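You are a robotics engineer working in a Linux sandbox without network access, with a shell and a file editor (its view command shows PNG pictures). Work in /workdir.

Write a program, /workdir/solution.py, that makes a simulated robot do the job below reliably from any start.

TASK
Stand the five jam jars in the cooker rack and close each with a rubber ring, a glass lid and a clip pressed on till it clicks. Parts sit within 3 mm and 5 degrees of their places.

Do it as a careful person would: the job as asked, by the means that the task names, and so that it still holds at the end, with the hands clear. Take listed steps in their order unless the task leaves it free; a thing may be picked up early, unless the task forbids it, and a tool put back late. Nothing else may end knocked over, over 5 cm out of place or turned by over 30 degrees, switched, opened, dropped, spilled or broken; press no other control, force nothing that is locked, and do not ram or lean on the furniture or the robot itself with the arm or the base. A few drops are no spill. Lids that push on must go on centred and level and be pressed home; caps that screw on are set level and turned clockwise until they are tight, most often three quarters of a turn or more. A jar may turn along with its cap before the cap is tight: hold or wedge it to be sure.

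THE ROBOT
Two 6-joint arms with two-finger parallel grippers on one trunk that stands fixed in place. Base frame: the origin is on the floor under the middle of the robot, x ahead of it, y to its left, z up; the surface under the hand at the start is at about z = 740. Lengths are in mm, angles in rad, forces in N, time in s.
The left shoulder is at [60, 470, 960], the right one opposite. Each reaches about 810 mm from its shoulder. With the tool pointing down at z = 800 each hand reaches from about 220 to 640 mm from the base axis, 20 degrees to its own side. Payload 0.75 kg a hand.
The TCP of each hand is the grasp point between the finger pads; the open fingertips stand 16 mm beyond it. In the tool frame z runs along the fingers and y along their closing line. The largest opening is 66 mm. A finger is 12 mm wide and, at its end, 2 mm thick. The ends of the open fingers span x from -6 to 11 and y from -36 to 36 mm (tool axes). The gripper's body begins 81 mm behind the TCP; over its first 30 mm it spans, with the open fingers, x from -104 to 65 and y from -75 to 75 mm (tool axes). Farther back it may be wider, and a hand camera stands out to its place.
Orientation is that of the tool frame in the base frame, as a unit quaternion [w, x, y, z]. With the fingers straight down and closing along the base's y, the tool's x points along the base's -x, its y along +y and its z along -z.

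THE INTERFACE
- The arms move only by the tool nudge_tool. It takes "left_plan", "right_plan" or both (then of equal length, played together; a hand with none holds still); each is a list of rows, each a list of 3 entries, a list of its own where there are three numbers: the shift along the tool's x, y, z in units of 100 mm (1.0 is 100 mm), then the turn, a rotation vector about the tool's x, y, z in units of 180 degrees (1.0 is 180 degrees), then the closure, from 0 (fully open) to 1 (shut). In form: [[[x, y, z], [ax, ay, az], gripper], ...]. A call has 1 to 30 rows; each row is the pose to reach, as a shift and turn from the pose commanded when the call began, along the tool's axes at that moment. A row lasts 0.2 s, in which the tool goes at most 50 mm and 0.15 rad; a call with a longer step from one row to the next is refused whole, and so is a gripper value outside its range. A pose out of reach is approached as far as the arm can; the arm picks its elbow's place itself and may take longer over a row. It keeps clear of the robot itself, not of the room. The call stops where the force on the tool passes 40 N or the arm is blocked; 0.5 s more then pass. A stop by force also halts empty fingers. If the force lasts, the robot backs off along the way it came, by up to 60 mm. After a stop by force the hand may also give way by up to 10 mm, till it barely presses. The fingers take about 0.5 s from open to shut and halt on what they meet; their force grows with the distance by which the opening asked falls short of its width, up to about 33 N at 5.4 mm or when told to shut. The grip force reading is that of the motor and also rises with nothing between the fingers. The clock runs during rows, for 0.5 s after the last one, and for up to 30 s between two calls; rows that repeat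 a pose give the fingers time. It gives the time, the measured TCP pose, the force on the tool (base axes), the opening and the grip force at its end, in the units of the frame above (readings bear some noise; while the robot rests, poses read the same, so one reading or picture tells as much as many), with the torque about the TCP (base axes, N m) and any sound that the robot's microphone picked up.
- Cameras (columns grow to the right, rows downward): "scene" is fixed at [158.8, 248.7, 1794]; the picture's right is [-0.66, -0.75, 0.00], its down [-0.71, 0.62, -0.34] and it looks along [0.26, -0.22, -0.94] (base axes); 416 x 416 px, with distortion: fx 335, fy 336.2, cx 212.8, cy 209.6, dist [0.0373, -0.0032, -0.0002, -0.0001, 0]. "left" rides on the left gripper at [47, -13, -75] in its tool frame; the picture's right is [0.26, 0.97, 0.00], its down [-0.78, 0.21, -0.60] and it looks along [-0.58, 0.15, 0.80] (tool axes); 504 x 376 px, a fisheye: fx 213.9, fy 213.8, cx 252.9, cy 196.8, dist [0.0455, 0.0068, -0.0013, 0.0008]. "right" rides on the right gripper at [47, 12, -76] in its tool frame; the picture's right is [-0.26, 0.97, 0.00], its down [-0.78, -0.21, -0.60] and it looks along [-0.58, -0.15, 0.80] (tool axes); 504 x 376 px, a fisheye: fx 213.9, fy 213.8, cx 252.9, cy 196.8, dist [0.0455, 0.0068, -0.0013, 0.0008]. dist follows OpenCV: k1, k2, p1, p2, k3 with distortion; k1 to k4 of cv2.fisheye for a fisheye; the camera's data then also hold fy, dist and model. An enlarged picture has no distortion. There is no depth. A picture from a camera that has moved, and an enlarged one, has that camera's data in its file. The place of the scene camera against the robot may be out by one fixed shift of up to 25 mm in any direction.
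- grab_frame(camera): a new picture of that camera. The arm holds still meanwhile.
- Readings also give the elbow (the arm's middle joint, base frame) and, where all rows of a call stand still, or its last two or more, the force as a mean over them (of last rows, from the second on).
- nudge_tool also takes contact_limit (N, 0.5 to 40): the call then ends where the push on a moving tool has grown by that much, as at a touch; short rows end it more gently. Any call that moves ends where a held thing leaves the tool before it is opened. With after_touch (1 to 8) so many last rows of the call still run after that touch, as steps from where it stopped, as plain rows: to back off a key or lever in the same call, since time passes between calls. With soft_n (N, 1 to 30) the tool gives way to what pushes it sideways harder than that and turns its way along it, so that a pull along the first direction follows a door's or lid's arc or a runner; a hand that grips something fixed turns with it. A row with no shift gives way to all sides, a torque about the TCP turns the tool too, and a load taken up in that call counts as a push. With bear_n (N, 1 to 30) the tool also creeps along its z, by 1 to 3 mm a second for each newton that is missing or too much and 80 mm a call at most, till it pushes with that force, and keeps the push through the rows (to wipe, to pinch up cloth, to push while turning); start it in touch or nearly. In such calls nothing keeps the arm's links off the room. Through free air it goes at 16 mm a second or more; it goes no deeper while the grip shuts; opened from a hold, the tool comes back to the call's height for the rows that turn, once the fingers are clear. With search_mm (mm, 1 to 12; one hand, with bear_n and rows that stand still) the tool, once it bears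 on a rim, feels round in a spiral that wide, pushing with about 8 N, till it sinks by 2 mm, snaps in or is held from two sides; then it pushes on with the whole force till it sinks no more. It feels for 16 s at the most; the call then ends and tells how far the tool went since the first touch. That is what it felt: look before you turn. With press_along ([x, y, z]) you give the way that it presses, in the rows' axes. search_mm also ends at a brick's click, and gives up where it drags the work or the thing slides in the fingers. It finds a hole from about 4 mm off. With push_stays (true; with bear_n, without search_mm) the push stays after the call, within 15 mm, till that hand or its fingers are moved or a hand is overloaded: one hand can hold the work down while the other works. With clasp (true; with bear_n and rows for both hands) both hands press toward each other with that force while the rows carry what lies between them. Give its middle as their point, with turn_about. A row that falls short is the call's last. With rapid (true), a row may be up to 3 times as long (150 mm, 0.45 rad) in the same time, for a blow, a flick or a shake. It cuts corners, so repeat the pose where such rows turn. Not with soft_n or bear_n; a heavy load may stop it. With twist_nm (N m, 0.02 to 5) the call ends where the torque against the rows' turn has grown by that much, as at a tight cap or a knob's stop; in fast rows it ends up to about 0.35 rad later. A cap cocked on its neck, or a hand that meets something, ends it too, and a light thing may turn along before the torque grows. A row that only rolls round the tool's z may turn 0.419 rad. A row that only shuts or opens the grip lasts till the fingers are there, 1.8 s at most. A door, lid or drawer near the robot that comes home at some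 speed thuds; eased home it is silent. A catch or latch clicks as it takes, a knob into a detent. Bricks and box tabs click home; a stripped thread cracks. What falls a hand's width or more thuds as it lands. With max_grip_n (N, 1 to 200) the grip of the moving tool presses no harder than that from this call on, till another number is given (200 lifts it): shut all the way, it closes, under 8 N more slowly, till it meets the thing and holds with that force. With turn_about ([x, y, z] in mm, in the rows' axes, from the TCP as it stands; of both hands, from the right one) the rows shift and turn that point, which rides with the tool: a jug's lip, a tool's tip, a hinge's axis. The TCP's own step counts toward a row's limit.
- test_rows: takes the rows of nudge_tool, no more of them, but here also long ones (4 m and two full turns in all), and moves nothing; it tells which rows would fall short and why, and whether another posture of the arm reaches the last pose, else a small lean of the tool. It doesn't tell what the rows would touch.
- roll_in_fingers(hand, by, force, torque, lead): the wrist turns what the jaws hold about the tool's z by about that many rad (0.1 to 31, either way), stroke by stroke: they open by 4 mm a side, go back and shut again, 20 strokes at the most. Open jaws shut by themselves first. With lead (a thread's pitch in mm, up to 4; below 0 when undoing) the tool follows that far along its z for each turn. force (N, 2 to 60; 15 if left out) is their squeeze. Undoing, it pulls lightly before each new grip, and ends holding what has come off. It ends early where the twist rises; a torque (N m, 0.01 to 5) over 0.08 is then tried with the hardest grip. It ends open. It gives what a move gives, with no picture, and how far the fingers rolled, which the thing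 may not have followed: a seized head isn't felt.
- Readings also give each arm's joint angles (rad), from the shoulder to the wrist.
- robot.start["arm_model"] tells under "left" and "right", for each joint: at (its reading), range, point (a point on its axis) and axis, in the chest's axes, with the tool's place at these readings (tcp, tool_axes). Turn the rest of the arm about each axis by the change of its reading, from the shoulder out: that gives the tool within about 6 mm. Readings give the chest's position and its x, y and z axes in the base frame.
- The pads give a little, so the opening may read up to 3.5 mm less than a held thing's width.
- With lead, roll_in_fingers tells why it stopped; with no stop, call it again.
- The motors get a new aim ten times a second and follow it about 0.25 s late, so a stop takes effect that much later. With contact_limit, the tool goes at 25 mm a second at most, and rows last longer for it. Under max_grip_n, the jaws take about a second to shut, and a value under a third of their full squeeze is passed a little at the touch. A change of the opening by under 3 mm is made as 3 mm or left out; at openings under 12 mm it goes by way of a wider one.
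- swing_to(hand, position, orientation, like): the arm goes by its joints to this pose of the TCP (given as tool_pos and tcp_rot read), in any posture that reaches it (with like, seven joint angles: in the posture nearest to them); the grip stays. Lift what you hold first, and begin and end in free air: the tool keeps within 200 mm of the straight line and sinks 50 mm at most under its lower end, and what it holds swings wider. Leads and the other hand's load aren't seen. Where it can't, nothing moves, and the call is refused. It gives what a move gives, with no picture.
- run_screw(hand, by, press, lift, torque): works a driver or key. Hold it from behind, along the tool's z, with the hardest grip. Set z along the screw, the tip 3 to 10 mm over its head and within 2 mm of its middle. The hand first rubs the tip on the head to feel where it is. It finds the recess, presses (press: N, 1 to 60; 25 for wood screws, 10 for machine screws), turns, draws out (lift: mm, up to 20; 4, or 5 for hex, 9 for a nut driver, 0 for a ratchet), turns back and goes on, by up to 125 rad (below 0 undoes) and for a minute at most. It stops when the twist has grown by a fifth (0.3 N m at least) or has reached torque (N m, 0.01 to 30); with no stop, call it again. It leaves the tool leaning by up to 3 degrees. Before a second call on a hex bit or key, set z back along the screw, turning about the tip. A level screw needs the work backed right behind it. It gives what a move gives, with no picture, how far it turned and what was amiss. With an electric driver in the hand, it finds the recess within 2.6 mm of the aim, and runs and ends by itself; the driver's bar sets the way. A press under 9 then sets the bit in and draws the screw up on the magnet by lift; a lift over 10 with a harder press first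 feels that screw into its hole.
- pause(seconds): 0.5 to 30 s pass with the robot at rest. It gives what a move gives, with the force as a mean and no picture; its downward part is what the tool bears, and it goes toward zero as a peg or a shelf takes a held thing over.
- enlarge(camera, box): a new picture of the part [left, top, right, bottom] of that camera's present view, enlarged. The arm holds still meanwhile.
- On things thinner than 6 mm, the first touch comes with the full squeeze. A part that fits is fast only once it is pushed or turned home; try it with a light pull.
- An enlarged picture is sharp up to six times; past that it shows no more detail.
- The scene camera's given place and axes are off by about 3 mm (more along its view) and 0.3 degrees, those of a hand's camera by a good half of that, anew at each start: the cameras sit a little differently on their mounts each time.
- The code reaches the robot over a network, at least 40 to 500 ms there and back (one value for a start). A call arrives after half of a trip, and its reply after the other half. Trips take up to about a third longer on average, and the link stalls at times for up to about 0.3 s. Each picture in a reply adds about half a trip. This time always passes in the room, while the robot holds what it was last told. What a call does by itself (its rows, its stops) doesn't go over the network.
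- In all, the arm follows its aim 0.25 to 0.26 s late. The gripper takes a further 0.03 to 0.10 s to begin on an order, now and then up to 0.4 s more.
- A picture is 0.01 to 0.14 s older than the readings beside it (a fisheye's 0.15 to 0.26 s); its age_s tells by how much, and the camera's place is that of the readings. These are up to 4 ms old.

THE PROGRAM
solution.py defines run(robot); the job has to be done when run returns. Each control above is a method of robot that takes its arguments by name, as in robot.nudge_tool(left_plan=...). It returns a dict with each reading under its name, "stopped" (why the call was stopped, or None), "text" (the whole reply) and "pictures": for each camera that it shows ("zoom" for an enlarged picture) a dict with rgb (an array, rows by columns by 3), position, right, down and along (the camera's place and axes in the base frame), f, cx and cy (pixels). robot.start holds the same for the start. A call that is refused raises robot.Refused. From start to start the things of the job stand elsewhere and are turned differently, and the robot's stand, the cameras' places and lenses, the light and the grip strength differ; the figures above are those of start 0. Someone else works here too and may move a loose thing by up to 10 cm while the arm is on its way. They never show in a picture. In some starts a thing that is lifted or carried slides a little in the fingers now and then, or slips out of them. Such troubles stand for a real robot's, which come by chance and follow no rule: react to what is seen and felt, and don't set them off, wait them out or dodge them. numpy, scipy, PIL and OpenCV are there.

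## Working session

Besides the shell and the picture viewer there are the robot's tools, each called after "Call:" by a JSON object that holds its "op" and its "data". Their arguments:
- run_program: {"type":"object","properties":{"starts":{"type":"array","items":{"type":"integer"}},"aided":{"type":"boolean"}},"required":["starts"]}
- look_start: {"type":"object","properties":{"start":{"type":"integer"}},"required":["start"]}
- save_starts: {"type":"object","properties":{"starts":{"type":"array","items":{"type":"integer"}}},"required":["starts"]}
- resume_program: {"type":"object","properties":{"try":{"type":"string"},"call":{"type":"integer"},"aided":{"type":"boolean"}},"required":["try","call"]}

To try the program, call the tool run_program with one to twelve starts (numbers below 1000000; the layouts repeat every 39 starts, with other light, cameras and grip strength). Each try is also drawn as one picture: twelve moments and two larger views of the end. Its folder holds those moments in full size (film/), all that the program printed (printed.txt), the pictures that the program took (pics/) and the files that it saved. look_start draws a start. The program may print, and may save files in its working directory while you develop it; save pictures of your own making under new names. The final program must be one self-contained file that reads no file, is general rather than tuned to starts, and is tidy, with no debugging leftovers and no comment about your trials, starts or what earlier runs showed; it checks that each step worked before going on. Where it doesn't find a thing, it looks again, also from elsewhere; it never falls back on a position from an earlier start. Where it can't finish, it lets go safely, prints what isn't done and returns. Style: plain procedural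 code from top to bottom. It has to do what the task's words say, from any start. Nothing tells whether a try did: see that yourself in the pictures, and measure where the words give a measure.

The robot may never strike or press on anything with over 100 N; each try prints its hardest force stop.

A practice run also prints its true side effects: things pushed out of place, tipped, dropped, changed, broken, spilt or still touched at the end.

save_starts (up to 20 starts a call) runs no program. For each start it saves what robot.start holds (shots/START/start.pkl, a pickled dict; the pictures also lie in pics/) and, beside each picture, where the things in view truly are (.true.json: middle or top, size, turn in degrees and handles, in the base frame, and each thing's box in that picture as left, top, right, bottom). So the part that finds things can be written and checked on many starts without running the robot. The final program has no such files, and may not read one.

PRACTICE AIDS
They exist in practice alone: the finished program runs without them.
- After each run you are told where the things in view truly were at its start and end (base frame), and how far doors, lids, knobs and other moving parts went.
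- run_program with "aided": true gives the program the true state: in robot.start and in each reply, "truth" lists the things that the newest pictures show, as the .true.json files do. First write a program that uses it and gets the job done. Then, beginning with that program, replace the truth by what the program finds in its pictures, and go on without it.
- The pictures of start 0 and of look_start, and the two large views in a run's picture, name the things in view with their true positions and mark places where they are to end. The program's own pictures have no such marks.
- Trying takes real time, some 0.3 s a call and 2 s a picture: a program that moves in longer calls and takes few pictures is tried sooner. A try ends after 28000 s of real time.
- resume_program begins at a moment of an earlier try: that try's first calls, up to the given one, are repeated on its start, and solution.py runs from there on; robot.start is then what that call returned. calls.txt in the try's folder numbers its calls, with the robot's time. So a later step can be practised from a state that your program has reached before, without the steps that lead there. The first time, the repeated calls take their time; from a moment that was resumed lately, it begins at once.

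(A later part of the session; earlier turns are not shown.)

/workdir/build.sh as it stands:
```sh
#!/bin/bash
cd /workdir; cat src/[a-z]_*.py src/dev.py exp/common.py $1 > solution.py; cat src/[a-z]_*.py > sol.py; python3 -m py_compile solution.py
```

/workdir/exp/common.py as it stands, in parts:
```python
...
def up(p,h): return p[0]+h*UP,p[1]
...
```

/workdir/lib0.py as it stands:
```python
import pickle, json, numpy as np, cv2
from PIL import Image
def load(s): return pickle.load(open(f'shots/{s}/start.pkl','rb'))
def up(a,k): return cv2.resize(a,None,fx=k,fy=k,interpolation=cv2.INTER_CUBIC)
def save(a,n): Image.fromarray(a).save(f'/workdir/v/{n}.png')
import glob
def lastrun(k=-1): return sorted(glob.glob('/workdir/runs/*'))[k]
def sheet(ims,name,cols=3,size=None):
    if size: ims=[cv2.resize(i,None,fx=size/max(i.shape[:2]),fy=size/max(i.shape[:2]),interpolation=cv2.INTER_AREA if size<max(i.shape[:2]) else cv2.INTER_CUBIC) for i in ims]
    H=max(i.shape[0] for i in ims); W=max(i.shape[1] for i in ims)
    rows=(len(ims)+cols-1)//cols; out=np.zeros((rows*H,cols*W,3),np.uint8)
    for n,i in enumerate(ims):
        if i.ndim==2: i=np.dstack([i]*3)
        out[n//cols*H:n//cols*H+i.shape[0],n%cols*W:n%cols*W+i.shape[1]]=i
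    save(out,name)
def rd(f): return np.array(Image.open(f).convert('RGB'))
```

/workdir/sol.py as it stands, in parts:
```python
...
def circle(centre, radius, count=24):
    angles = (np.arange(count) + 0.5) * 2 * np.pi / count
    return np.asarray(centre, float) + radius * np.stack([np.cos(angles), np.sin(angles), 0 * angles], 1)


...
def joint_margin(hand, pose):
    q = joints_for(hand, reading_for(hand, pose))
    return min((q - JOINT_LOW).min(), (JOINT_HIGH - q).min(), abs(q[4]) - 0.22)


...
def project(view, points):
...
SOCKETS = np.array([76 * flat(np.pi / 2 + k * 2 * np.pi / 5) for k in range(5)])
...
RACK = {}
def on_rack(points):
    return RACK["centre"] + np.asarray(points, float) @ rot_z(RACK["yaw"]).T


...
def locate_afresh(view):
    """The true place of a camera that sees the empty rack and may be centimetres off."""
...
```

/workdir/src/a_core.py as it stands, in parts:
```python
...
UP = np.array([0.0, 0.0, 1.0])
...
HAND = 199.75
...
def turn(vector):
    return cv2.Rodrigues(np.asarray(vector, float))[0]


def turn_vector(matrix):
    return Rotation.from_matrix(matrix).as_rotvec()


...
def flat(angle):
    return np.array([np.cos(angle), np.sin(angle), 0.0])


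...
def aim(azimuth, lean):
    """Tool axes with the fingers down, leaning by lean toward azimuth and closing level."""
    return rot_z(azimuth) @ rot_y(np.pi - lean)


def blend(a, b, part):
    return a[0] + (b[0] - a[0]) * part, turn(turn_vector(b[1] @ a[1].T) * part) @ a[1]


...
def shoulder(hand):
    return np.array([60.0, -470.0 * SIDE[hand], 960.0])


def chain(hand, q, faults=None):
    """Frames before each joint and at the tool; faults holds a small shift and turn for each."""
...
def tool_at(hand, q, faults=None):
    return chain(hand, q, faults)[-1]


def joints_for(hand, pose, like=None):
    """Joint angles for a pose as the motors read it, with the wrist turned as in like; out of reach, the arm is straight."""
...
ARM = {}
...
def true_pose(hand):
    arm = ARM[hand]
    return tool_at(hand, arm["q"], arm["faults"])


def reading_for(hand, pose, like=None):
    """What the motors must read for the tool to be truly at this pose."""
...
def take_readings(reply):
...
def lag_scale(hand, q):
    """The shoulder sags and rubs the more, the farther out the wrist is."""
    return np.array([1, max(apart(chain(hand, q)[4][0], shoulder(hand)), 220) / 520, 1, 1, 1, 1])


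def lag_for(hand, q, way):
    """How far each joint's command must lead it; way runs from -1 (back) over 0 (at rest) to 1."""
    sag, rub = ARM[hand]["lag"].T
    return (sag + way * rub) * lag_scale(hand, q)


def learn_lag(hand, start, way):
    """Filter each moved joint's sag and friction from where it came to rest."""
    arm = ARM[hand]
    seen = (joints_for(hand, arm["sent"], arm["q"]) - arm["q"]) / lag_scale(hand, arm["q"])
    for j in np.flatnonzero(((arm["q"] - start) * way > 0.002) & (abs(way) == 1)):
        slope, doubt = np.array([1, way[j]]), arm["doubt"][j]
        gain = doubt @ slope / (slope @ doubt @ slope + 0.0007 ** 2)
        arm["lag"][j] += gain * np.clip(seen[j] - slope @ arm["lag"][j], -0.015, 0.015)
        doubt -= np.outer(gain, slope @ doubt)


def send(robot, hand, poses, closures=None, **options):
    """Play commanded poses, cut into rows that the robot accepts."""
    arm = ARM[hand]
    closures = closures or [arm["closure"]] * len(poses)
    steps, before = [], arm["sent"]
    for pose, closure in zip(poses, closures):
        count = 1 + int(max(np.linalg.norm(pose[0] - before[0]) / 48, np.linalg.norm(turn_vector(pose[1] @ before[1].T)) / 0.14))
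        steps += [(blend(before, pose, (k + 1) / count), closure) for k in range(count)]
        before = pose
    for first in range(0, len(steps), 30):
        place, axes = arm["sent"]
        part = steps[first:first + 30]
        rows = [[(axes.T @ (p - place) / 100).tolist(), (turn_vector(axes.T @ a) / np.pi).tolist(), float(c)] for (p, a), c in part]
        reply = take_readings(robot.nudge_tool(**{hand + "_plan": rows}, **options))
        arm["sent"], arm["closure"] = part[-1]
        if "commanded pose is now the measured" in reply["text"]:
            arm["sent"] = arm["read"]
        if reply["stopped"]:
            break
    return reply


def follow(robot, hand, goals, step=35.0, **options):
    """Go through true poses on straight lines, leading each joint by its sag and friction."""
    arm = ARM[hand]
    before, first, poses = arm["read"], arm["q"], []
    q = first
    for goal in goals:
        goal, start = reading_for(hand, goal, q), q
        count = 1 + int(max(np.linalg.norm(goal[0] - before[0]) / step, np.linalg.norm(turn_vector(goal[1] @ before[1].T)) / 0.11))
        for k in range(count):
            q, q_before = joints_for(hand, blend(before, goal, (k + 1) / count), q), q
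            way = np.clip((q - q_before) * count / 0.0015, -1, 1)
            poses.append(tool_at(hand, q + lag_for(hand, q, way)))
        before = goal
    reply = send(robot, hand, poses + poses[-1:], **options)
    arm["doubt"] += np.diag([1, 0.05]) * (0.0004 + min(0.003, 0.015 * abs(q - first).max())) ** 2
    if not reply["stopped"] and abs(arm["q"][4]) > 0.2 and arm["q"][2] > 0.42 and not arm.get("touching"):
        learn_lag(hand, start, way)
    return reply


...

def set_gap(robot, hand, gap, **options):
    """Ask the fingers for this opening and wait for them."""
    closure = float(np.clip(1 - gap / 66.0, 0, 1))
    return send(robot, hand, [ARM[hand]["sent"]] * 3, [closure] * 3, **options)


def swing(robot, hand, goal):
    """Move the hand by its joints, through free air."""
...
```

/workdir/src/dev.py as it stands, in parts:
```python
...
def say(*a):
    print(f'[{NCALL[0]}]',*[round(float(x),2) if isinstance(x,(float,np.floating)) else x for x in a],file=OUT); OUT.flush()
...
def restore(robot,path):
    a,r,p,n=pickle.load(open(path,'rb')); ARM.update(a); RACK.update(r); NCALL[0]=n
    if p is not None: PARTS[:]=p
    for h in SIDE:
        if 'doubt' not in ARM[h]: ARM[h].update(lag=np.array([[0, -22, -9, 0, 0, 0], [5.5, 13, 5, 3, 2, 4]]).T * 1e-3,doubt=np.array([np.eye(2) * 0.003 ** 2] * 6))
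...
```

```bash
cd /workdir && python3 - <<'E'
import re
s=open('src/a_core.py').read()
a=s.index('def learn_lag'); b=s.index('def send(')
s=s[:a]+'''def learn_lag(hand, aimed, way):
    """Filter each driven joint's sag and friction from how far short of its command it came to rest."""
    arm = ARM[hand]
    seen = (aimed - arm["q"]) / lag_scale(hand, arm["q"])
    for j in np.flatnonzero(abs(way) == 1):
        slope, doubt = np.array([1, way[j]]), arm["doubt"][j]
        gain = doubt @ slope / (slope @ doubt @ slope + 0.0007 ** 2)
        arm["lag"][j] += gain * np.clip(seen[j] - slope @ arm["lag"][j], -0.015, 0.015)
        doubt -= np.outer(gain, slope @ doubt)


'''+s[b:]
a=s.index('def follow'); b=s.index('def set_gap(')
s=s[:a]+'''EASE = [np.ones(6), 2]


def follow(robot, hand, goals, step=35.0, touching=False, **options):
    """Go through true poses on straight lines, leading each joint by its sag and friction."""
    arm = ARM[hand]
    before, first, poses = arm["read"], arm["q"], []
    q = first
    for goal in goals:
        goal = reading_for(hand, goal, q)
        count = 1 + int(max(np.linalg.norm(goal[0] - before[0]) / step, np.linalg.norm(turn_vector(goal[1] @ before[1].T)) / 0.11))
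        for k in range(count):
            q, q_before = joints_for(hand, blend(before, goal, (k + 1) / count), q), q
            way = np.clip((q - q_before) * count / 0.0015, -1, 1)
            aimed = q + lag_for(hand, q, way)
            poses.append(tool_at(hand, aimed))
        before = goal
    poses += poses[-1:] * EASE[1] + [tool_at(hand, q + lag_for(hand, q, way * EASE[0]))]
    reply = send(robot, hand, poses, **options)
    arm["doubt"] += np.diag([1, 0.05]) * (0.0004 + min(0.003, 0.015 * abs(q - first).max())) ** 2
    if not (reply["stopped"] or touching) and abs(arm["q"][4]) > 0.2 and arm["q"][2] > 0.42:
        learn_lag(hand, aimed, way)
    return reply


def by_wrist(hand, goal, point):
    """The goal, tilted a little about a point of the tool so that the wrist need only rise or sink."""
    target, lever = goal[0] + goal[1] @ point, goal[1] @ (point + HAND * UP)
    wanted = target - chain(hand, ARM[hand]["q"], ARM[hand]["faults"])[4][0] + ARM[hand]["wrist miss"]
    wanted[2] = -np.sqrt(max(lever @ lever - wanted[:2] @ wanted[:2], 1))
    tilt = np.cross(lever, wanted) / (lever @ lever)
    axes = turn(tilt * min(1, 0.02 / (np.linalg.norm(tilt) + 1e-9))) @ goal[1]
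    return target - axes @ point, axes


def settle(robot, hand, goal, within=0.7, tries=6):
    """Bring the tool to a true pose in free air, correcting till the readings agree."""
    for _ in range(tries):
        miss = true_pose(hand)[0] - goal[0]
        twist = np.linalg.norm(turn_vector(true_pose(hand)[1] @ goal[1].T))
        if np.hypot(*miss[:2]) < within and abs(miss[2]) < 1.6 * within and twist < 0.015:
            return True
        if follow(robot, hand, [goal], step=15.0)["stopped"]:
            break
    return False


'''+s[b:]
s=s.replace('''    wanted = target - chain(hand, ARM[hand]["q"], ARM[hand]["faults"])[4][0] + ARM[hand]["wrist miss"]
''','''    place, axes = true_pose(hand)
    wanted = target - place + HAND * axes[:, 2]
''')
open('src/a_core.py','w').write(s)
E
cat > exp/e6.py <<'E'
def main(robot):
    restore(robot,'/workdir/runs/011_start6/state_131.pkl')
    rng=np.random.default_rng(0)
    cases=[(rng.uniform(380,720),rng.uniform(-.5,.5),rng.uniform(.2,.9)) for _ in range(8)]
    h='left'
    for name,ease,hold,wr in (('none',np.ones(6),1,0),('waist+wr',np.array([0,1,1,1,1,1.]),2,1),('all+wr',np.zeros(6),2,1),('half+wr',np.ones(6)*.4,2,1)):
        EASE[:]=ease,hold; E=[]
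        for D,sw,az in cases:
            p=shoulder(h)+D*flat(-az); p[2]=860; lean=max(.3,np.arcsin(np.clip((D-575)/200,0,1)))
            g=(p,aim(-az+sw*(D<600),lean)); swing(robot,h,up(g,70)); row=[]
            follow(robot,h,[up(g,35)],step=15); row.append(true_pose(h)[0]-g[0]-35*UP)
            follow(robot,h,[up(g,25)],step=15); row.append(true_pose(h)[0]-g[0]-25*UP)
            for z in (14,5,0):
                follow(robot,h,[by_wrist(h,up(g,z),0*UP) if wr else up(g,z)],step=8); row.append(true_pose(h)[0]-g[0]-z*UP)
            take_readings(robot.pause(seconds=2)); row.append(true_pose(h)[0]-g[0])
            E.append(np.r_[np.ravel([(np.hypot(*r[:2]),r[2]) for r in row]),np.degrees(np.linalg.norm(turn_vector(true_pose(h)[1]@g[1].T)))])
            follow(robot,h,[up(g,60)])
        say(name); say('\n',np.array(E)); say('rms',np.sqrt((np.array(E)**2).mean(0)))
E
./build.sh exp/e6.py
```

```text
(no output)
```

Call:
{"op": "resume_program", "data": {"try": "011_start6", "call": 131}}

```text
start 6: the program ran to its end; ended at 651 s after 288 calls; force stops 0; side effects: none; picture: runs/015_start6/film.png
truly, at the start (base frame, mm): cooker rack middle [467.0, 19.0, 761.0], turned -89.0 degrees; jam jar middle [480.0, 485.0, 773.0], turned -49.0 degrees; rubber ring middle [605.0, -162.0, 761.0], turned -68.0 degrees; glass lid middle [317.0, -168.0, 745.0], turned -137.0 degrees; jam jar middle [751.0, 328.0, 773.0], turned 145.0 degrees; rubber ring middle [609.0, -244.0, 761.0], turned -123.0 degrees; glass lid middle [430.0, -230.0, 745.0], turned -112.0 degrees; jam jar middle [555.0, 235.0, 773.0], turned 65.0 degrees; rubber ring middle [612.0, -333.0, 761.0], turned -83.0 degrees; glass lid middle [390.0, -327.0, 745.0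], turned -131.0 degrees; jam jar middle [322.0, 236.0, 773.0], turned 9.0 degrees; rubber ring middle [528.0, -210.0, 761.0], turned -48.0 degrees; glass lid middle [310.0, -1.0, 745.0], turned 179.0 degrees; jam jar middle [444.0, 232.0, 773.0], turned 167.0 degrees; rubber ring middle [531.0, -292.0, 761.0], turned -103.0 degrees; glass lid middle [288.0, -338.0, 745.0], turned -141.0 degrees
truly, at the end (base frame, mm): cooker rack middle [467.0, 19.0, 761.0], turned -89.0 degrees; jam jar middle [480.0, 485.0, 773.0], turned -49.0 degrees; rubber ring middle [605.0, -162.0, 761.0], turned -68.0 degrees; glass lid middle [317.0, -168.0, 745.0], turned -137.0 degrees; jam jar middle [751.0, 328.0, 773.0], turned 145.0 degrees; rubber ring middle [609.0, -244.0, 761.0], turned -123.0 degrees; glass lid middle [430.0, -230.0, 745.0], turned -112.0 degrees; jam jar middle [555.0, 235.0, 773.0], turned 65.0 degrees; rubber ring middle [612.0, -333.0, 761.0], turned -83.0 degrees; glass lid middle [390.0, -327.0, 745.0], turned -131.0 degrees; jam jar middle [322.0, 236.0, 773.0], turned 9.0 degrees; rubber ring middle [528.0, -210.0, 761.0], turned -48.0 degrees; glass lid middle [310.0, -1.0, 745.0], turned 179.0 degrees; jam jar middle [444.0, 232.0, 773.0], turned 167.0 degrees; rubber ring middle [531.0, -292.0, 761.0], turned -103.0 degrees; glass lid middle [288.0, -338.0, 745.0], turned -141.0 degrees
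```

```bash
cd /workdir && cat $(ls -d runs/* | tail -1)/out.txt
```

```text
[203] none
[203] 
 [[  0.8  -1.8   0.5   1.8   1.1   1.9   2.   -4.1   1.3   1.2   1.8   1.9   0.3]
 [  1.2  -0.6   0.1   0.9   0.8   0.7   1.4   0.1   0.3   0.6   0.7   0.2   0.1]
 [  1.3  -5.2   0.1   0.6   0.1   0.7   0.1  -0.4   0.2   0.5   0.1  -0.1   0.1]
 [ 19.7 -26.9  15.4  -1.8  14.6  -4.2  14.6  -6.5  13.1  -4.9  13.2  -5.4   0.4]
 [  4.1  -3.9   2.7  -7.9   4.9 -11.8   3.4  -1.3   2.3  -1.4   2.1  -1.3   0.6]
 [  9.4   5.4   6.2   6.    3.2   2.5   2.3   2.    1.1   0.    0.9  -0.7   0.3]
 [  1.1  -1.6   0.8   1.2   1.1   0.    0.5   0.9   0.6  -0.7   0.8  -1.2   0.2]
 [  1.1  -0.1   1.8   1.    0.8   1.    0.3  -0.    0.6  -0.5   1.   -1.    0.3]]
[203] rms [ 7.9 10.   6.   3.7  5.6  4.6  5.4  2.9  4.8  1.9  4.8  2.1  0.3]
[275] waist+wr
[275] 
 [[  2.4  -0.9   1.6  -1.7   1.1  -0.    0.5   0.8   0.7   0.6   0.6  -0.3   0.5]
 [  0.9   3.2   0.5   0.6   0.3   0.8   1.   -0.    0.7  -0.1   0.9  -0.6   0.3]
 [  2.1  -7.4   1.   -2.1   0.2   2.1   0.4   1.4   0.6   1.    0.3  -0.    0.2]
 [ 16.2  -8.2  17.1 -23.2  10.4   4.2   9.6  -3.4  10.5  -4.1  10.4  -3.9   1.1]
 [  3.7  -6.8   4.8  -7.4   3.3  -2.8   0.4  -4.5   1.    1.7   1.    1.4   1.1]
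 [  2.9  -1.7   0.9  -0.3   0.9   0.3   1.3  -0.6   0.8  -0.4   0.9  -0.9   0.6]
 [  2.5  -1.6   1.6  -0.9   1.7   0.3   1.9   0.5   0.8   0.2   0.5  -0.4   0.2]
 [  2.8  -3.4   0.2   1.    0.1  -0.2   0.7  -0.2   0.3   0.5   0.5  -0.2   0.2]]
[275] rms [6.2 4.9 6.4 8.7 3.9 2.  3.5 2.1 3.8 1.6 3.7 1.5 0.6]
[347] all+wr
[347] 
 [[ 1.8 -9.1  2.  -2.3  0.9 -0.4  1.2  5.3  1.1 -1.3  1.  -1.1  0.5]
 [ 1.1  3.9  0.6  1.5  0.5  1.7  0.6 -0.5  0.6  1.3  1.   1.1  0.5]
 [ 3.3  0.6  1.1  3.2  1.  -0.5  0.1 -0.4  0.8 -2.5  0.7 -2.6  0.2]
 [15.5  9.1 15.9 -8.  10.1 -2.3  7.  12.7  7.1 13.7  8.   9.5  1.8]
 [ 2.6 -8.7  1.4 -2.4  2.2 -1.5  3.4 -4.7  2.6 -5.2  1.9 -4.1  0.5]
 [ 7.4  8.2  7.   5.3  3.5  3.8  3.1  1.5  1.4  1.1  1.3  1.1  0.8]
 [ 3.1 -0.7  0.8 -1.1  0.3 -0.3  0.5  1.4  1.3 -0.1  1.2  0.3  0.7]
 [ 1.6 -1.2  0.4  1.2  0.2 -0.3  1.2 -0.6  0.2  2.2  0.4  2.5  0.2]]
[347] rms [6.4 6.4 6.2 3.8 3.9 1.8 3.  5.2 2.8 5.4 3.  3.9 0.8]
[419] half+wr
[419] 
 [[  1.   -3.7   0.6  -1.6   0.1   0.7   0.6   2.5   0.8   1.    0.9   1.1   0.1]
 [  2.7   5.    1.4   0.1   0.6  -0.7   0.2   0.9   1.9  -0.8   1.2  -0.8   0.3]
 [  2.3  -3.6   1.   -1.    0.8  -0.8   0.7   0.1   1.    0.5   1.    0.3   0.3]
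 [ 18.3 -16.1  15.5  -3.4   9.3   2.6  11.3 -13.7   7.4   7.1   7.5   6.8   2.1]
 [  0.7  -7.9   1.6   0.8   0.6  -2.7   0.5   2.8   1.   -2.8   1.5  -2.6   0.3]
 [  2.    5.2   1.5   1.2   0.5  -0.4   1.2  -1.6   0.8   0.4   0.8   0.2   0.2]
 [  2.9   4.3   0.9  -0.9   0.4  -0.4   0.6   0.4   1.8  -0.6   1.6  -0.5   0.3]
 [  1.8   1.4   1.1  -0.5   0.6  -0.1   1.4  -1.1   0.3   0.5   0.8   0.5   0.3]]
[419] rms [6.7 7.2 5.6 1.5 3.3 1.4 4.1 5.1 2.9 2.8 2.9 2.6 0.8]
[419] real 285.97 cpu 2.03
```

```bash
cd /workdir && cat > t10.py <<'E'
import pickle,sys
from sol import *
from lib0 import *
np.set_printoptions(precision=1,suppress=True,linewidth=220,formatter={'float':lambda x:f'{x:7.1f}'})
rng=np.random.default_rng(0)
print(np.array([(rng.uniform(380,720),rng.uniform(-.5,.5)*57,rng.uniform(.2,.9)*57) for _ in range(8)]))
L=pickle.load(open(lastrun()+'/log.pkl','rb'))
for l in L[18:54]:
    if 'cmd' in l: print(l['call'],l['rep']['time'],'q',l['q']*1e3,'lag',(l['cmd'][-1]-l['q'])*1e3,l['rep']['left_force'])
E
python3 t10.py
```

```text
[[  596.6   -13.1    13.0]
 [  385.6    17.9    47.8]
 [  586.3    13.1    33.1]
 [  697.9    18.0    11.5]
 [  671.5   -26.6    40.5]
 [  439.7    20.7    33.0]
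 [  481.9    -4.4    12.5]
 [  422.3     9.7    37.2]]
151 176.6 q [  558.0   765.5   859.3    20.5  1243.7   188.6] lag [   -2.3    -9.3   -18.6    -2.3     2.0    -1.9] [-7.4, 3.4, 0.4]
152 178.3 q [  559.1   782.5   947.1    15.7  1136.8   187.0] lag [    7.2    -9.3    -6.1    -3.1    -2.5    13.1] [0.0, -0.1, 1.8]
153 179.7 q [  559.7   787.3   953.7    11.0  1119.7   203.1] lag [    3.1    -7.8    -7.0    -1.5    -1.2     7.5] [0.9, -0.9, 1.7]
154 181.2 q [  559.3   797.9   970.2    12.1  1094.5   202.1] lag [    2.0    -7.8    -5.1     0.5    -3.8    -2.7] [0.7, 0.7, 0.9]
155 182.8 q [  559.7   804.6   993.0    10.5  1061.2   202.7] lag [    3.8    -5.2   -13.0    -0.9     5.2    -2.7] [0.6, -0.3, 1.4]
156 184.1 q [  559.1   810.6   995.5    11.9  1054.7   199.5] lag [    3.4    -4.0   -18.1    -1.1     4.8     1.9] [-1.3, 0.3, 1.5]
158 188.6 q [  558.3   767.6   874.0    18.8  1229.6   193.3] lag [   -1.1   -38.4   -18.1    -2.1    -2.1    -3.5] [1.0, 0.1, -2.4]
160 191.2 q [  173.5  1147.1   251.0   106.8  1108.5   -56.1] lag [    5.2    -3.8   -35.5    -0.9     7.9     0.9] [-2.3, 0.5, 1.7]
161 192.9 q [  183.8  1199.9   309.7   107.3  1025.5   -49.2] lag [    6.7     2.5   -98.2    -0.7    39.8     1.9] [5.4, -0.3, -2.4]
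162 194.4 q [  184.0  1185.6   302.0   105.6  1012.4   -57.9] lag [   -3.3    -3.5   -90.4     1.3    36.9     0.3] [0.4, 1.2, -2.5]
163 196.2 q [  184.8  1193.7   329.5   106.6   979.1   -58.8] lag [   -3.7    42.3  -118.0     0.6    52.5     0.5] [0.7, -0.2, 1.6]
164 197.7 q [  184.6  1201.6   350.1   113.8   954.4   -64.1] lag [   -4.5    48.8  -138.5    -6.2    62.8     5.1] [-4.2, 1.7, 0.5]
165 199.2 q [  183.8  1228.4   308.3   110.8   967.7   -62.4] lag [   -3.6    22.8   -96.8    -3.8    41.5     8.2] [3.2, -1.2, 0.5]
167 203.8 q [  182.4  1129.0   267.3   106.1  1092.5   -52.8] lag [   -2.4    -2.1   -55.8    -1.3    11.4     9.1] [-2.4, 1.1, 1.3]
169 206.2 q [  678.2  1091.1   271.0   109.0  1291.3   -71.8] lag [   -3.6   -21.2   -55.4    -1.3    18.1    -2.0] [-0.6, -0.2, -1.8]
170 207.9 q [  670.9  1064.9   449.2   111.3  1152.0   -78.7] lag [   -6.4    23.2   -76.9    -2.0    26.8     3.8] [-2.4, 1.6, 0.7]
171 209.2 q [  671.5  1076.1   473.2   105.5  1118.4   -76.0] lag [  -10.3    17.8   -65.8     4.3    30.9     3.6] [-0.1, 0.3, 1.1]
172 210.6 q [  668.4  1091.2   486.4   107.0  1111.8   -77.2] lag [   -9.6     3.2   -29.9     4.2     6.9    -6.4] [0.6, -1.0, 1.0]
173 211.9 q [  667.9  1059.7   551.9   117.9  1052.5   -86.0] lag [   -5.5   -10.9   -69.8    -1.2    27.2    -2.1] [5.1, -5.0, -1.5]
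174 213.4 q [  667.7  1076.4   535.1   116.5  1055.0   -85.7] lag [   -3.1    13.7   -65.9    -5.0    19.6    11.7] [-8.5, 5.9, -0.3]
176 217.7 q [  665.2  1109.6   277.8   109.5  1270.1   -73.7] lag [   -2.8   -15.3   -16.5    -3.3    -4.0     9.4] [-4.0, 2.2, -0.1]
178 221.2 q [  550.4   253.4  1695.9   -48.2   922.2   370.2] lag [   -6.6   -26.4    -9.5     0.6     5.2     5.5] [3.5, -2.6, -0.9]
179 222.9 q [  550.3   301.4  1741.9   -55.4   824.5   382.0] lag [    5.9    -6.9    -1.0    -2.6    -0.9     9.6] [1.0, 0.8, 2.6]
180 224.4 q [  552.0   302.9  1777.1   -56.6   778.2   390.4] lag [    7.9    -4.8    -8.3    -2.0     1.5     4.3] [0.2, -0.2, 1.2]
181 226.2 q [  554.3   324.8  1795.3   -61.2   752.8   393.2] lag [    7.4    -6.8    -1.1    -2.1    -8.7    -0.9] [-1.4, 0.4, 0.3]
182 227.7 q [  554.0   335.9  1817.0   -68.2   712.8   395.1] lag [    1.4    -5.3    -2.0     1.6    -2.5     6.1] [0.5, -0.7, 1.7]
183 229.1 q [  554.7   347.7  1824.1   -67.3   699.5   404.2] lag [    2.8    -7.2    -1.0     5.3    -1.0     0.5] [0.5, 0.7, 1.6]
185 233.3 q [  547.0   251.9  1745.3   -42.1   864.9   359.4] lag [    0.2   -25.5   -23.8     2.0     7.5    -1.9] [-0.6, -0.8, -3.2]
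```

```bash
cd /workdir && cat > exp/e6.py <<'E'
def main(robot):
    restore(robot,'/workdir/runs/011_start6/state_131.pkl')
    rng=np.random.default_rng(0)
    cases=[(rng.uniform(380,700),rng.uniform(-.5,.5),rng.uniform(.2,.9)) for _ in range(8)]
    h='left'
    for name,ease,hold,wr,step in (('none slow',np.ones(6),1,0,1.5),('waist+wr slow',np.array([0,1,1,1,1,1.]),1,1,1.5),('waist+wr 4',np.array([0,1,1,1,1,1.]),1,1,4),('none+wr slow',np.ones(6),1,1,1.5)):
        EASE[:]=ease,hold; E=[]
        for D,sw,az in cases:
            p=shoulder(h)+D*flat(-az); p[2]=860
            for lean in np.arange(.3,1.2,.05):
                g=(p,aim(-az+sw*(D<600),lean))
                if joint_margin(h,up(g,70))>.03: break
            swing(robot,h,up(g,70)); row=[]
            follow(robot,h,[up(g,35)],step=step*3); row.append(true_pose(h)[0]-g[0]-35*UP)
            follow(robot,h,[up(g,25)],step=step); row.append(true_pose(h)[0]-g[0]-25*UP)
            for z in (14,5,0):
                follow(robot,h,[by_wrist(h,up(g,z),0*UP) if wr else up(g,z)],step=step); row.append(true_pose(h)[0]-g[0]-z*UP)
            take_readings(robot.pause(seconds=2)); row.append(true_pose(h)[0]-g[0])
            E.append(np.r_[np.ravel([(np.hypot(*r[:2]),r[2]) for r in row]),np.degrees(np.linalg.norm(turn_vector(true_pose(h)[1]@g[1].T)))])
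            follow(robot,h,[up(g,60)])
        say(name); say('\n',np.array(E)); say('rms',np.sqrt((np.array(E)**2).mean(0)))
E
./build.sh exp/e6.py
```

```text
(no output)
```

Call:
{"op": "resume_program", "data": {"try": "011_start6", "call": 131}}

```text
start 6: the program ran to its end; ended at 742 s after 288 calls; force stops 0; side effects: none; picture: runs/016_start6/film.png
truly, at the start (base frame, mm): cooker rack middle [467.0, 19.0, 761.0], turned -89.0 degrees; jam jar middle [480.0, 485.0, 773.0], turned -49.0 degrees; rubber ring middle [605.0, -162.0, 761.0], turned -68.0 degrees; glass lid middle [317.0, -168.0, 745.0], turned -137.0 degrees; jam jar middle [751.0, 328.0, 773.0], turned 145.0 degrees; rubber ring middle [609.0, -244.0, 761.0], turned -123.0 degrees; glass lid middle [430.0, -230.0, 745.0], turned -112.0 degrees; jam jar middle [555.0, 235.0, 773.0], turned 65.0 degrees; rubber ring middle [612.0, -333.0, 761.0], turned -83.0 degrees; glass lid middle [390.0, -327.0, 745.0], turned -131.0 degrees; jam jar middle [322.0, 236.0, 773.0], turned 9.0 degrees; rubber ring middle [528.0, -210.0, 761.0], turned -48.0 degrees; glass lid middle [310.0, -1.0, 745.0], turned 179.0 degrees; jam jar middle [444.0, 232.0, 773.0], turned 167.0 degrees; rubber ring middle [531.0, -292.0, 761.0], turned -103.0 degrees; glass lid middle [288.0, -338.0, 745.0], turned -141.0 degrees
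truly, at the end (base frame, mm): cooker rack middle [467.0, 19.0, 761.0], turned -89.0 degrees; jam jar middle [480.0, 485.0, 773.0], turned -49.0 degrees; rubber ring middle [605.0, -162.0, 761.0], turned -68.0 degrees; glass lid middle [317.0, -168.0, 745.0], turned -137.0 degrees; jam jar middle [751.0, 328.0, 773.0], turned 145.0 degrees; rubber ring middle [609.0, -244.0, 761.0], turned -123.0 degrees; glass lid middle [430.0, -230.0, 745.0], turned -112.0 degrees; jam jar middle [555.0, 235.0, 773.0], turned 65.0 degrees; rubber ring middle [612.0, -333.0, 761.0], turned -83.0 degrees; glass lid middle [390.0, -327.0, 745.0], turned -131.0 degrees; jam jar middle [322.0, 236.0, 773.0], turned 9.0 degrees; rubber ring middle [528.0, -210.0, 761.0], turned -48.0 degrees; glass lid middle [310.0, -1.0, 745.0], turned 179.0 degrees; jam jar middle [444.0, 232.0, 773.0], turned 167.0 degrees; rubber ring middle [531.0, -292.0, 761.0], turned -103.0 degrees; glass lid middle [288.0, -338.0, 745.0], turned -141.0 degrees
```

```bash
cd /workdir && cat $(ls -d runs/* | tail -1)/out.txt
```

```text
[203] none slow
[203] 
 [[ 0.7 -0.5  0.6 -3.4  0.2  1.6  0.4  1.1  0.4  0.8  0.3  0.2  0.1]
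 [ 1.5  1.6  1.8 -1.6  0.2 -0.1  0.2  0.9  0.5  1.1  0.8  0.6  0.2]
 [ 1.  -1.4  1.2 -0.4  1.   0.3  0.8 -0.1  1.5 -0.3  1.2 -0.8  0.5]
 [ 1.  -0.3  1.  -4.4  0.5  1.   0.5 -0.2  1.7  3.1  1.2  0.5  0.2]
 [ 2.   0.8  1.4  1.2  1.3 -2.7  0.6  5.9  2.3  2.   2.   1.1  0.7]
 [ 4.5  1.7  1.6  0.9  0.5  0.8  1.  -0.8  0.5 -0.7  0.6 -1.   0.3]
 [ 1.2  0.6  1.1  0.7  0.5  1.   0.8 -0.6  1.2  0.4  1.6  0.5  0.3]
 [ 3.4  2.8  0.2  1.   1.8  0.6  1.1 -1.6  1.1  0.9  0.8  0.4  0.3]]
[203] rms [2.3 1.5 1.2 2.2 0.9 1.3 0.7 2.3 1.3 1.5 1.2 0.7 0.4]
[275] waist+wr slow
[275] 
 [[ 1.1  0.   0.9 -0.2  1.   1.   0.9 -2.1  1.  -1.1  0.7 -1.   0.6]
 [ 1.   1.1  1.9 -1.3  0.8  0.2  1.3  0.8  1.3 -0.2  1.5 -0.7  0.3]
 [ 1.5 -2.2  1.1 -1.7  0.9  2.6  0.9 -0.7  1.1  2.4  0.7  1.5  0.8]
 [ 1.6 -7.8  0.8  2.7  0.5  0.7  0.6 -0.7  0.3  1.6  0.7  0.7  0.3]
 [ 0.5  0.7  1.8 -3.2  2.1  1.2  1.1  3.6  0.4  0.2  0.3 -0.7  0.7]
 [ 1.9  2.1  2.1  0.   0.3  0.5  0.9  0.8  0.7  0.   0.5 -0.4  0.3]
 [ 1.4  0.2  0.8  0.2  0.3 -0.5  0.8  1.2  0.9  0.6  0.5 -0.8  0.1]
 [ 2.3 -2.1  1.8  1.   1.3  0.3  1.4 -1.4  1.6  2.2  1.3  1.7  0.3]]
[275] rms [1.5 3.1 1.5 1.7 1.1 1.1 1.  1.7 1.  1.3 0.9 1.  0.5]
[347] waist+wr 4
[347] 
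 [[ 1.5 -5.   1.4 -1.2  0.5 -0.9  0.6 -0.1  0.9  2.3  0.4  1.7  0.3]
 [ 0.4 -0.2  1.2  1.7  1.6 -1.7  1.2  1.3  0.5  0.4  0.3 -0.   0.3]
 [ 1.   1.1  1.  -2.7  0.4 -0.6  0.3  1.   0.8  1.2  0.5  0.2  0.5]
 [ 0.7 -1.   0.8 -3.2  1.7  1.6  0.4  0.8  0.7  1.2  0.4  0.4  0.1]
 [ 1.8 -3.   1.5  1.7  0.5 -0.2  0.4  0.9  0.4 -0.   0.6 -2.   0.6]
 [ 1.8 -1.1  0.8  1.   1.   0.3  1.3 -0.4  0.9 -0.8  1.  -1.1  0.5]
 [ 1.9  2.2  1.2 -1.8  1.4  2.4  1.1 -0.6  0.8 -0.1  1.2 -1.1  0.3]
 [ 0.7  0.3  0.6  0.2  0.3 -0.5  0.4  1.2  0.9 -0.4  1.1 -0.8  0.4]]
[347] rms [1.3 2.3 1.1 1.9 1.1 1.3 0.8 0.9 0.7 1.1 0.8 1.1 0.4]
[419] none+wr slow
[419] 
 [[ 0.7 -0.7  0.8 -2.2  0.3 -2.   0.5  2.8  0.9 -1.   1.  -1.5  0.3]
 [ 0.6 -0.2  0.4 -1.5  1.8  2.3  0.7 -0.7  0.1  0.1  0.6 -0.4  0.8]
 [ 1.5 -1.3  1.1  0.6  0.4 -0.2  0.9 -1.8  0.5 -2.1  0.7 -2.6  0.5]
 [ 1.2  2.2  0.2 -3.6  0.4  0.5  0.6 -2.   0.7 -1.3  0.6 -1.8  0.7]
 [ 1.7 -2.5  1.5  5.   1.1 -0.6  0.6  1.7  0.2 -2.7  0.1 -3.3  0.3]
 [ 2.9  3.6  0.7 -0.3  3.2 -2.7  0.4  0.4  1.5  3.   1.   2.2  0.3]
 [ 1.6  1.9  1.1 -0.2  0.7 -0.1  0.8 -0.3  0.2 -0.4  0.3 -0.8  0.4]
 [ 0.8  0.3  0.5 -0.8  0.8  1.   1.  -0.1  0.8  0.   1.2 -0.5  0.7]]
[419] rms [1.5 1.9 0.9 2.4 1.4 1.5 0.7 1.5 0.8 1.7 0.8 1.9 0.5]
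[419] real 367.2 cpu 2.18
```

```bash
cd /workdir && cat > exp/e7.py <<'E'
def main(robot):
    restore(robot,'/workdir/runs/011_start6/state_131.pkl'); h='left'
    np.set_printoptions(formatter={'float':lambda x:f'{x:6.1f}'})
    p=shoulder(h)+640*flat(-.5); p[2]=860; g=(p,aim(-.5,.65)); swing(robot,h,up(g,70)); follow(robot,h,[up(g,50)],step=5); s=ARM[h]['sent']
    for rows,dz,n in ((1,2,25),(1,-2,20),(3,6,10)):
        for k in range(n):
            s=up(s,-dz); r=send(robot,h,[blend(ARM[h]['sent'],s,(i+1)/rows) for i in range(rows)]+[s])
            c=joints_for(h,s,ARM[h]['q']); say(dz,'pos',s[0]-ARM[h]['read'][0],'J',(c-np.delete(r[h+'_joint angles'],2))*1e3,'q',c[1:3]*1e3,'F',ARM[h]['force'])
E
./build.sh exp/e7.py
```

```text
(no output)
```

Call:
{"op": "resume_program", "data": {"try": "011_start6", "call": 131}}

```text
start 6: the program ran to its end; ended at 215 s after 58 calls; force stops 0; side effects: none; picture: runs/017_start6/film.png
truly, at the start (base frame, mm): cooker rack middle [467.0, 19.0, 761.0], turned -89.0 degrees; jam jar middle [480.0, 485.0, 773.0], turned -49.0 degrees; rubber ring middle [605.0, -162.0, 761.0], turned -68.0 degrees; glass lid middle [317.0, -168.0, 745.0], turned -137.0 degrees; jam jar middle [751.0, 328.0, 773.0], turned 145.0 degrees; rubber ring middle [609.0, -244.0, 761.0], turned -123.0 degrees; glass lid middle [430.0, -230.0, 745.0], turned -112.0 degrees; jam jar middle [555.0, 235.0, 773.0], turned 65.0 degrees; rubber ring middle [612.0, -333.0, 761.0], turned -83.0 degrees; glass lid middle [390.0, -327.0, 745.0], turned -131.0 degrees; jam jar middle [322.0, 236.0, 773.0], turned 9.0 degrees; rubber ring middle [528.0, -210.0, 761.0], turned -48.0 degrees; glass lid middle [310.0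, -1.0, 745.0], turned 179.0 degrees; jam jar middle [444.0, 232.0, 773.0], turned 167.0 degrees; rubber ring middle [531.0, -292.0, 761.0], turned -103.0 degrees; glass lid middle [288.0, -338.0, 745.0], turned -141.0 degrees
truly, at the end (base frame, mm): cooker rack middle [467.0, 19.0, 761.0], turned -89.0 degrees; jam jar middle [480.0, 485.0, 773.0], turned -49.0 degrees; rubber ring middle [605.0, -162.0, 761.0], turned -68.0 degrees; glass lid middle [317.0, -168.0, 745.0], turned -137.0 degrees; jam jar middle [751.0, 328.0, 773.0], turned 145.0 degrees; rubber ring middle [609.0, -244.0, 761.0], turned -123.0 degrees; glass lid middle [430.0, -230.0, 745.0], turned -112.0 degrees; jam jar middle [555.0, 235.0, 773.0], turned 65.0 degrees; rubber ring middle [612.0, -333.0, 761.0], turned -83.0 degrees; glass lid middle [390.0, -327.0, 745.0], turned -131.0 degrees; jam jar middle [322.0, 236.0, 773.0], turned 9.0 degrees; rubber ring middle [528.0, -210.0, 761.0], turned -48.0 degrees; glass lid middle [310.0, -1.0, 745.0], turned 179.0 degrees; jam jar middle [444.0, 232.0, 773.0], turned 167.0 degrees; rubber ring middle [531.0, -292.0, 761.0], turned -103.0 degrees; glass lid middle [288.0, -338.0, 745.0], turned -141.0 degrees
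```

```bash
cd /workdir && cat $(ls -d runs/* | tail -1)/out.txt
```

```text
[135] 2 pos [   4.5    2.5   10.8] J [  -7.1  -13.3   -1.4    4.1  -12.3   -5.2] q [ 766.7 1002.6] F [  -1.5   -0.3    1.8]
[136] 2 pos [   4.3    2.5   10.1] J [  -7.1  -15.5    2.0    3.0  -15.5   -5.3] q [ 768.5 1006.0] F [  -0.9    0.8    1.5]
[137] 2 pos [   3.9    2.7    9.5] J [  -7.1  -16.6    5.4    3.9  -15.7   -6.5] q [ 770.4 1009.4] F [  -0.6    0.8    2.1]
[138] 2 pos [   3.4    2.5    8.6] J [  -5.1  -16.7    8.7    1.8  -15.8   -3.7] q [ 772.3 1012.7] F [  -0.2   -0.4    2.0]
[139] 2 pos [   4.1    1.6   10.3] J [  -5.1  -14.8   -0.1    0.7  -11.9    0.1] q [ 774.2 1015.9] F [   0.4   -0.3    1.5]
[140] 2 pos [   4.2    1.5   10.2] J [  -4.1  -14.8    3.1    1.6  -17.0   -1.1] q [ 776.2 1019.1] F [  -2.4    0.0    0.7]
[141] 2 pos [   3.3    1.4    8.8] J [  -4.1  -13.8    6.2    2.5  -15.0   -2.3] q [ 778.2 1022.2] F [  -0.2   -1.4    1.2]
[142] 2 pos [   3.6    1.6   10.1] J [  -4.1  -17.8    9.2    1.5  -20.1   -3.6] q [ 780.2 1025.2] F [  -2.7    1.7    1.7]
[143] 2 pos [   2.9    1.7    8.4] J [  -4.1  -16.7   10.2    2.4  -18.0   -0.8] q [ 782.3 1028.2] F [   0.4   -0.7    1.6]
[144] 2 pos [   2.6    1.6    8.3] J [  -4.1  -16.6   12.1    2.4  -18.0   -2.0] q [ 784.4 1031.1] F [  -0.1   -0.8    1.9]
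[145] 2 pos [   2.5    1.4    8.1] J [  -4.1  -16.4   10.9    3.4  -17.9   -2.3] q [ 786.6 1033.9] F [  -0.5   -0.4    2.1]
[146] 2 pos [   2.3    1.6    7.8] J [  -4.1  -17.2   13.7    2.3  -18.8   -3.5] q [ 788.8 1036.7] F [  -0.7   -0.5    2.1]
[147] 2 pos [   2.1    1.8    8.0] J [  -4.1  -19.0   14.4    3.3  -18.7   -2.8] q [ 791.0 1039.4] F [   1.0   -1.3    2.1]
[148] 2 pos [   2.6    1.4    9.2] J [  -4.1  -18.7   11.0    0.3  -16.5   -0.1] q [ 793.3 1042.0] F [   0.8   -1.1    1.9]
[149] 2 pos [   3.1    1.1    8.9] J [  -4.1  -16.4    7.6    1.4  -16.3   -0.4] q [ 795.6 1044.6] F [   1.5   -0.7    0.9]
[150] 2 pos [   3.2    0.8    7.8] J [  -4.1  -14.1    7.1    1.4  -17.1   -1.6] q [ 797.9 1047.1] F [   1.2   -0.6    1.5]
[151] 2 pos [   3.3    1.0    8.6] J [  -2.1  -14.7    7.5    0.4  -16.9    3.1] q [ 800.3 1049.5] F [  -0.7   -0.6    2.4]
[152] 2 pos [   3.3    0.5    8.4] J [  -2.1  -14.3    4.9   -0.5  -12.6    1.7] q [ 802.7 1051.9] F [  -0.2    0.1    1.3]
[153] 2 pos [   3.2    0.5    8.4] J [  -2.1  -13.9    5.2    0.5  -14.3    0.4] q [ 805.1 1054.2] F [   0.5   -1.3    1.9]
[154] 2 pos [   3.2    0.3    8.4] J [  -2.1  -12.4    4.5    1.6  -14.9    0.1] q [ 807.6 1056.5] F [   0.5    0.8    1.6]
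[155] 2 pos [   3.2    0.2    8.4] J [  -2.1  -11.9    4.7    0.6  -14.6    0.8] q [ 810.1 1058.7] F [   1.6   -0.9    1.7]
[156] 2 pos [   3.1    0.1    9.0] J [  -2.1  -14.3    4.8    1.7  -16.2   -0.6] q [ 812.7 1060.8] F [   0.9   -0.9    1.6]
[157] 2 pos [   2.7    0.2    8.4] J [  -2.1  -13.7    6.9    2.8  -16.8   -1.9] q [ 815.3 1062.9] F [   0.2   -0.2    2.0]
[158] 2 pos [   2.8    0.0    9.0] J [  -2.1  -15.1    3.9    0.9  -12.3    1.7] q [ 817.9 1064.9] F [   0.3   -0.4    1.0]
[159] 2 pos [   2.8    0.0    9.0] J [  -2.1  -13.5    3.8    0.1  -11.9    2.3] q [ 820.5 1066.8] F [   0.4   -0.5    1.8]
[160] -2 pos [   3.5   -0.2   11.8] J [  -2.1  -18.1    1.9   -1.1  -11.3    3.7] q [ 817.9 1064.9] F [  -2.4    0.7    0.9]
[161] -2 pos [   4.3   -0.8   14.8] J [  -2.1  -20.7   -0.1   -0.2  -11.8    3.1] q [ 815.3 1062.9] F [  -3.3    1.8    0.6]
[162] -2 pos [   4.7   -1.1   17.2] J [  -2.1  -23.3   -2.2   -1.3  -10.2    4.4] q [ 812.7 1060.8] F [  -0.4   -1.1   -0.2]
[163] -2 pos [   5.2   -1.3   19.5] J [  -0.1  -25.9   -4.3   -2.4   -7.6    5.8] q [ 810.1 1058.7] F [   0.5    0.0   -0.1]
[164] -2 pos [   5.3   -1.8   21.7] J [  -0.1  -28.4   -6.5   -0.4   -4.9    7.1] q [ 807.6 1056.5] F [   4.6   -1.6    0.4]
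[165] -2 pos [   4.9   -1.8   23.4] J [  -0.1  -30.9  -10.8   -1.5    1.7    7.4] q [ 805.1 1054.2] F [   4.7   -2.0   -2.3]
[166] -2 pos [   5.2   -2.1   25.5] J [  -0.1  -31.3  -13.1   -2.5    4.4    8.7] q [ 802.7 1051.9] F [   5.1   -2.8   -1.7]
[167] -2 pos [   6.3   -2.5   28.1] J [  -0.1  -33.7  -15.5   -1.6    0.1    8.1] q [ 800.3 1049.5] F [   1.5   -0.9   -1.6]
[168] -2 pos [   6.8   -2.8   30.2] J [  -0.1  -36.1  -15.9   -2.6    1.9    9.4] q [ 797.9 1047.1] F [  -0.1    0.2   -2.3]
[169] -2 pos [   6.6   -2.6   30.9] J [  -0.1  -38.4  -13.4   -1.6   -2.3    8.6] q [ 795.6 1044.6] F [  -1.9    0.1   -1.7]
[170] -2 pos [   6.4   -2.8   31.6] J [  -0.1  -39.7  -16.0   -0.7    2.5    7.9] q [ 793.3 1042.0] F [   4.6   -2.2   -2.3]
[171] -2 pos [   7.4   -3.4   33.8] J [  -0.1  -42.0  -18.6   -0.7   -0.7    8.2] q [ 791.0 1039.4] F [   1.3   -0.6   -3.8]
[172] -2 pos [   7.4   -3.6   34.8] J [  -0.1  -42.2  -19.3   -1.7    2.2    9.5] q [ 788.8 1036.7] F [   1.4   -0.9   -3.0]
[173] -2 pos [   7.3   -3.4   35.7] J [  -0.1  -42.4  -18.1   -0.6    2.1    8.7] q [ 786.6 1033.9] F [   1.0    0.0   -3.5]
[174] -2 pos [   7.0   -3.4   35.8] J [  -0.1  -44.6  -15.9   -1.6    1.0    8.0] q [ 784.4 1031.1] F [   1.8   -0.9   -2.6]
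[175] -2 pos [   7.0   -3.5   35.0] J [  -0.1  -41.7  -18.8   -0.6    3.0    7.2] q [ 782.3 1028.2] F [   1.8   -1.1   -2.9]
[176] -2 pos [   7.1   -3.5   35.0] J [  -0.1  -41.8  -19.8    0.5    2.9    7.4] q [ 780.2 1025.2] F [   1.2    0.0   -2.2]
[177] -2 pos [   6.6   -3.4   34.0] J [  -0.1  -41.8  -15.8   -0.5    1.0    6.7] q [ 778.2 1022.2] F [   1.1   -0.5   -2.7]
[178] -2 pos [   6.4   -3.2   35.1] J [  -0.1  -42.8  -15.9   -0.4   -1.0    7.9] q [ 776.2 1019.1] F [   1.6   -0.7   -2.7]
[179] -2 pos [   5.8   -3.2   34.8] J [  -0.1  -44.8  -14.1    0.7   -1.9    5.1] q [ 774.2 1015.9] F [   1.5    0.3   -2.2]
[180] 6 pos [   3.8   -2.3   27.2] J [  -0.1  -36.8   -5.8    3.5   -3.1    1.4] q [ 780.2 1025.2] F [   6.8   -2.6   -0.4]
[181] 6 pos [   4.0   -2.5   23.1] J [  -0.1  -30.4   -6.1    3.4   -3.9   -2.3] q [ 786.6 1033.9] F [   3.2   -1.8    0.3]
[182] 6 pos [   3.0   -1.7   16.8] J [  -0.1  -23.7   -3.0    2.3   -4.5   -4.1] q [ 793.3 1042.0] F [   3.5   -2.2   -0.2]
[183] 6 pos [   2.1   -1.2   11.1] J [  -0.1  -16.7    0.5    3.4   -4.9   -3.9] q [ 800.3 1049.5] F [   2.2   -0.5    0.7]
[184] 6 pos [   1.8   -1.2    8.8] J [  -0.1  -12.4    0.5    5.6   -6.9   -7.9] q [ 807.6 1056.5] F [   0.1   -0.8    0.9]
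[185] 6 pos [   2.4   -1.3    9.0] J [  -0.1  -10.7   -3.1    2.8   -4.8   -4.9] q [ 815.3 1062.9] F [  -0.8   -0.8    2.0]
[186] 6 pos [   2.7   -0.8    9.2] J [  -0.1  -12.8   -1.3    1.2   -6.4   -1.0] q [ 823.2 1068.7] F [   0.1   -0.2    1.4]
[187] 6 pos [   2.3   -1.2    9.9] J [  -0.1  -14.6    2.0    2.7   -8.7   -5.2] q [ 831.4 1074.0] F [  -0.5    1.0    1.2]
[188] 6 pos [   2.0   -1.3    8.7] J [  -0.1  -13.0   -0.2    3.2   -5.8   -5.5] q [ 840.0 1078.8] F [   1.0   -0.5    1.4]
[189] 6 pos [   2.7   -1.6   11.4] J [  -0.1  -17.2    3.1    4.9  -10.6   -6.9] q [ 848.8 1083.1] F [  -2.6   -0.4    1.9]
[189] real 39.14 cpu 0.54
```

```bash
cd /workdir && cat > t11.py <<'E'
import pickle,sys
from sol import *
from lib0 import *
V=[v for v in pickle.load(open('runs/011_start6/views.pkl','rb')) if v['tag']=='cal']
RACK.update(V[0]['rack']); print(RACK)
ims=[]
for v in [V[k] for k in (1,3,7,9,13,17)]:
    w=locate_afresh(v); im=cv2.resize(v['rgb'],None,fx=1.3,fy=1.3,interpolation=cv2.INTER_CUBIC)
    P=[circle(s+16*UP,r,16) for s in on_rack(SOCKETS) for r in (27.4,29.4)]+[on_rack([[s*112,y,34] for s in (-1,1) for y in (-15,0,15)])]
    for p in project(w,np.vstack(P)): cv2.circle(im,tuple(np.int32(((p+.5)*1.3-.5).round())),1,(255,0,0),-1)
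    ims.append(im)
sheet(ims,'a',3)
E
./build.sh exp/e7.py; OMP_NUM_THREADS=1 python3 t11.py
```

```text
{'centre': array([454.20666667,  20.22      , 748.        ]), 'yaw': np.float64(-1.5009831567151235)}
```

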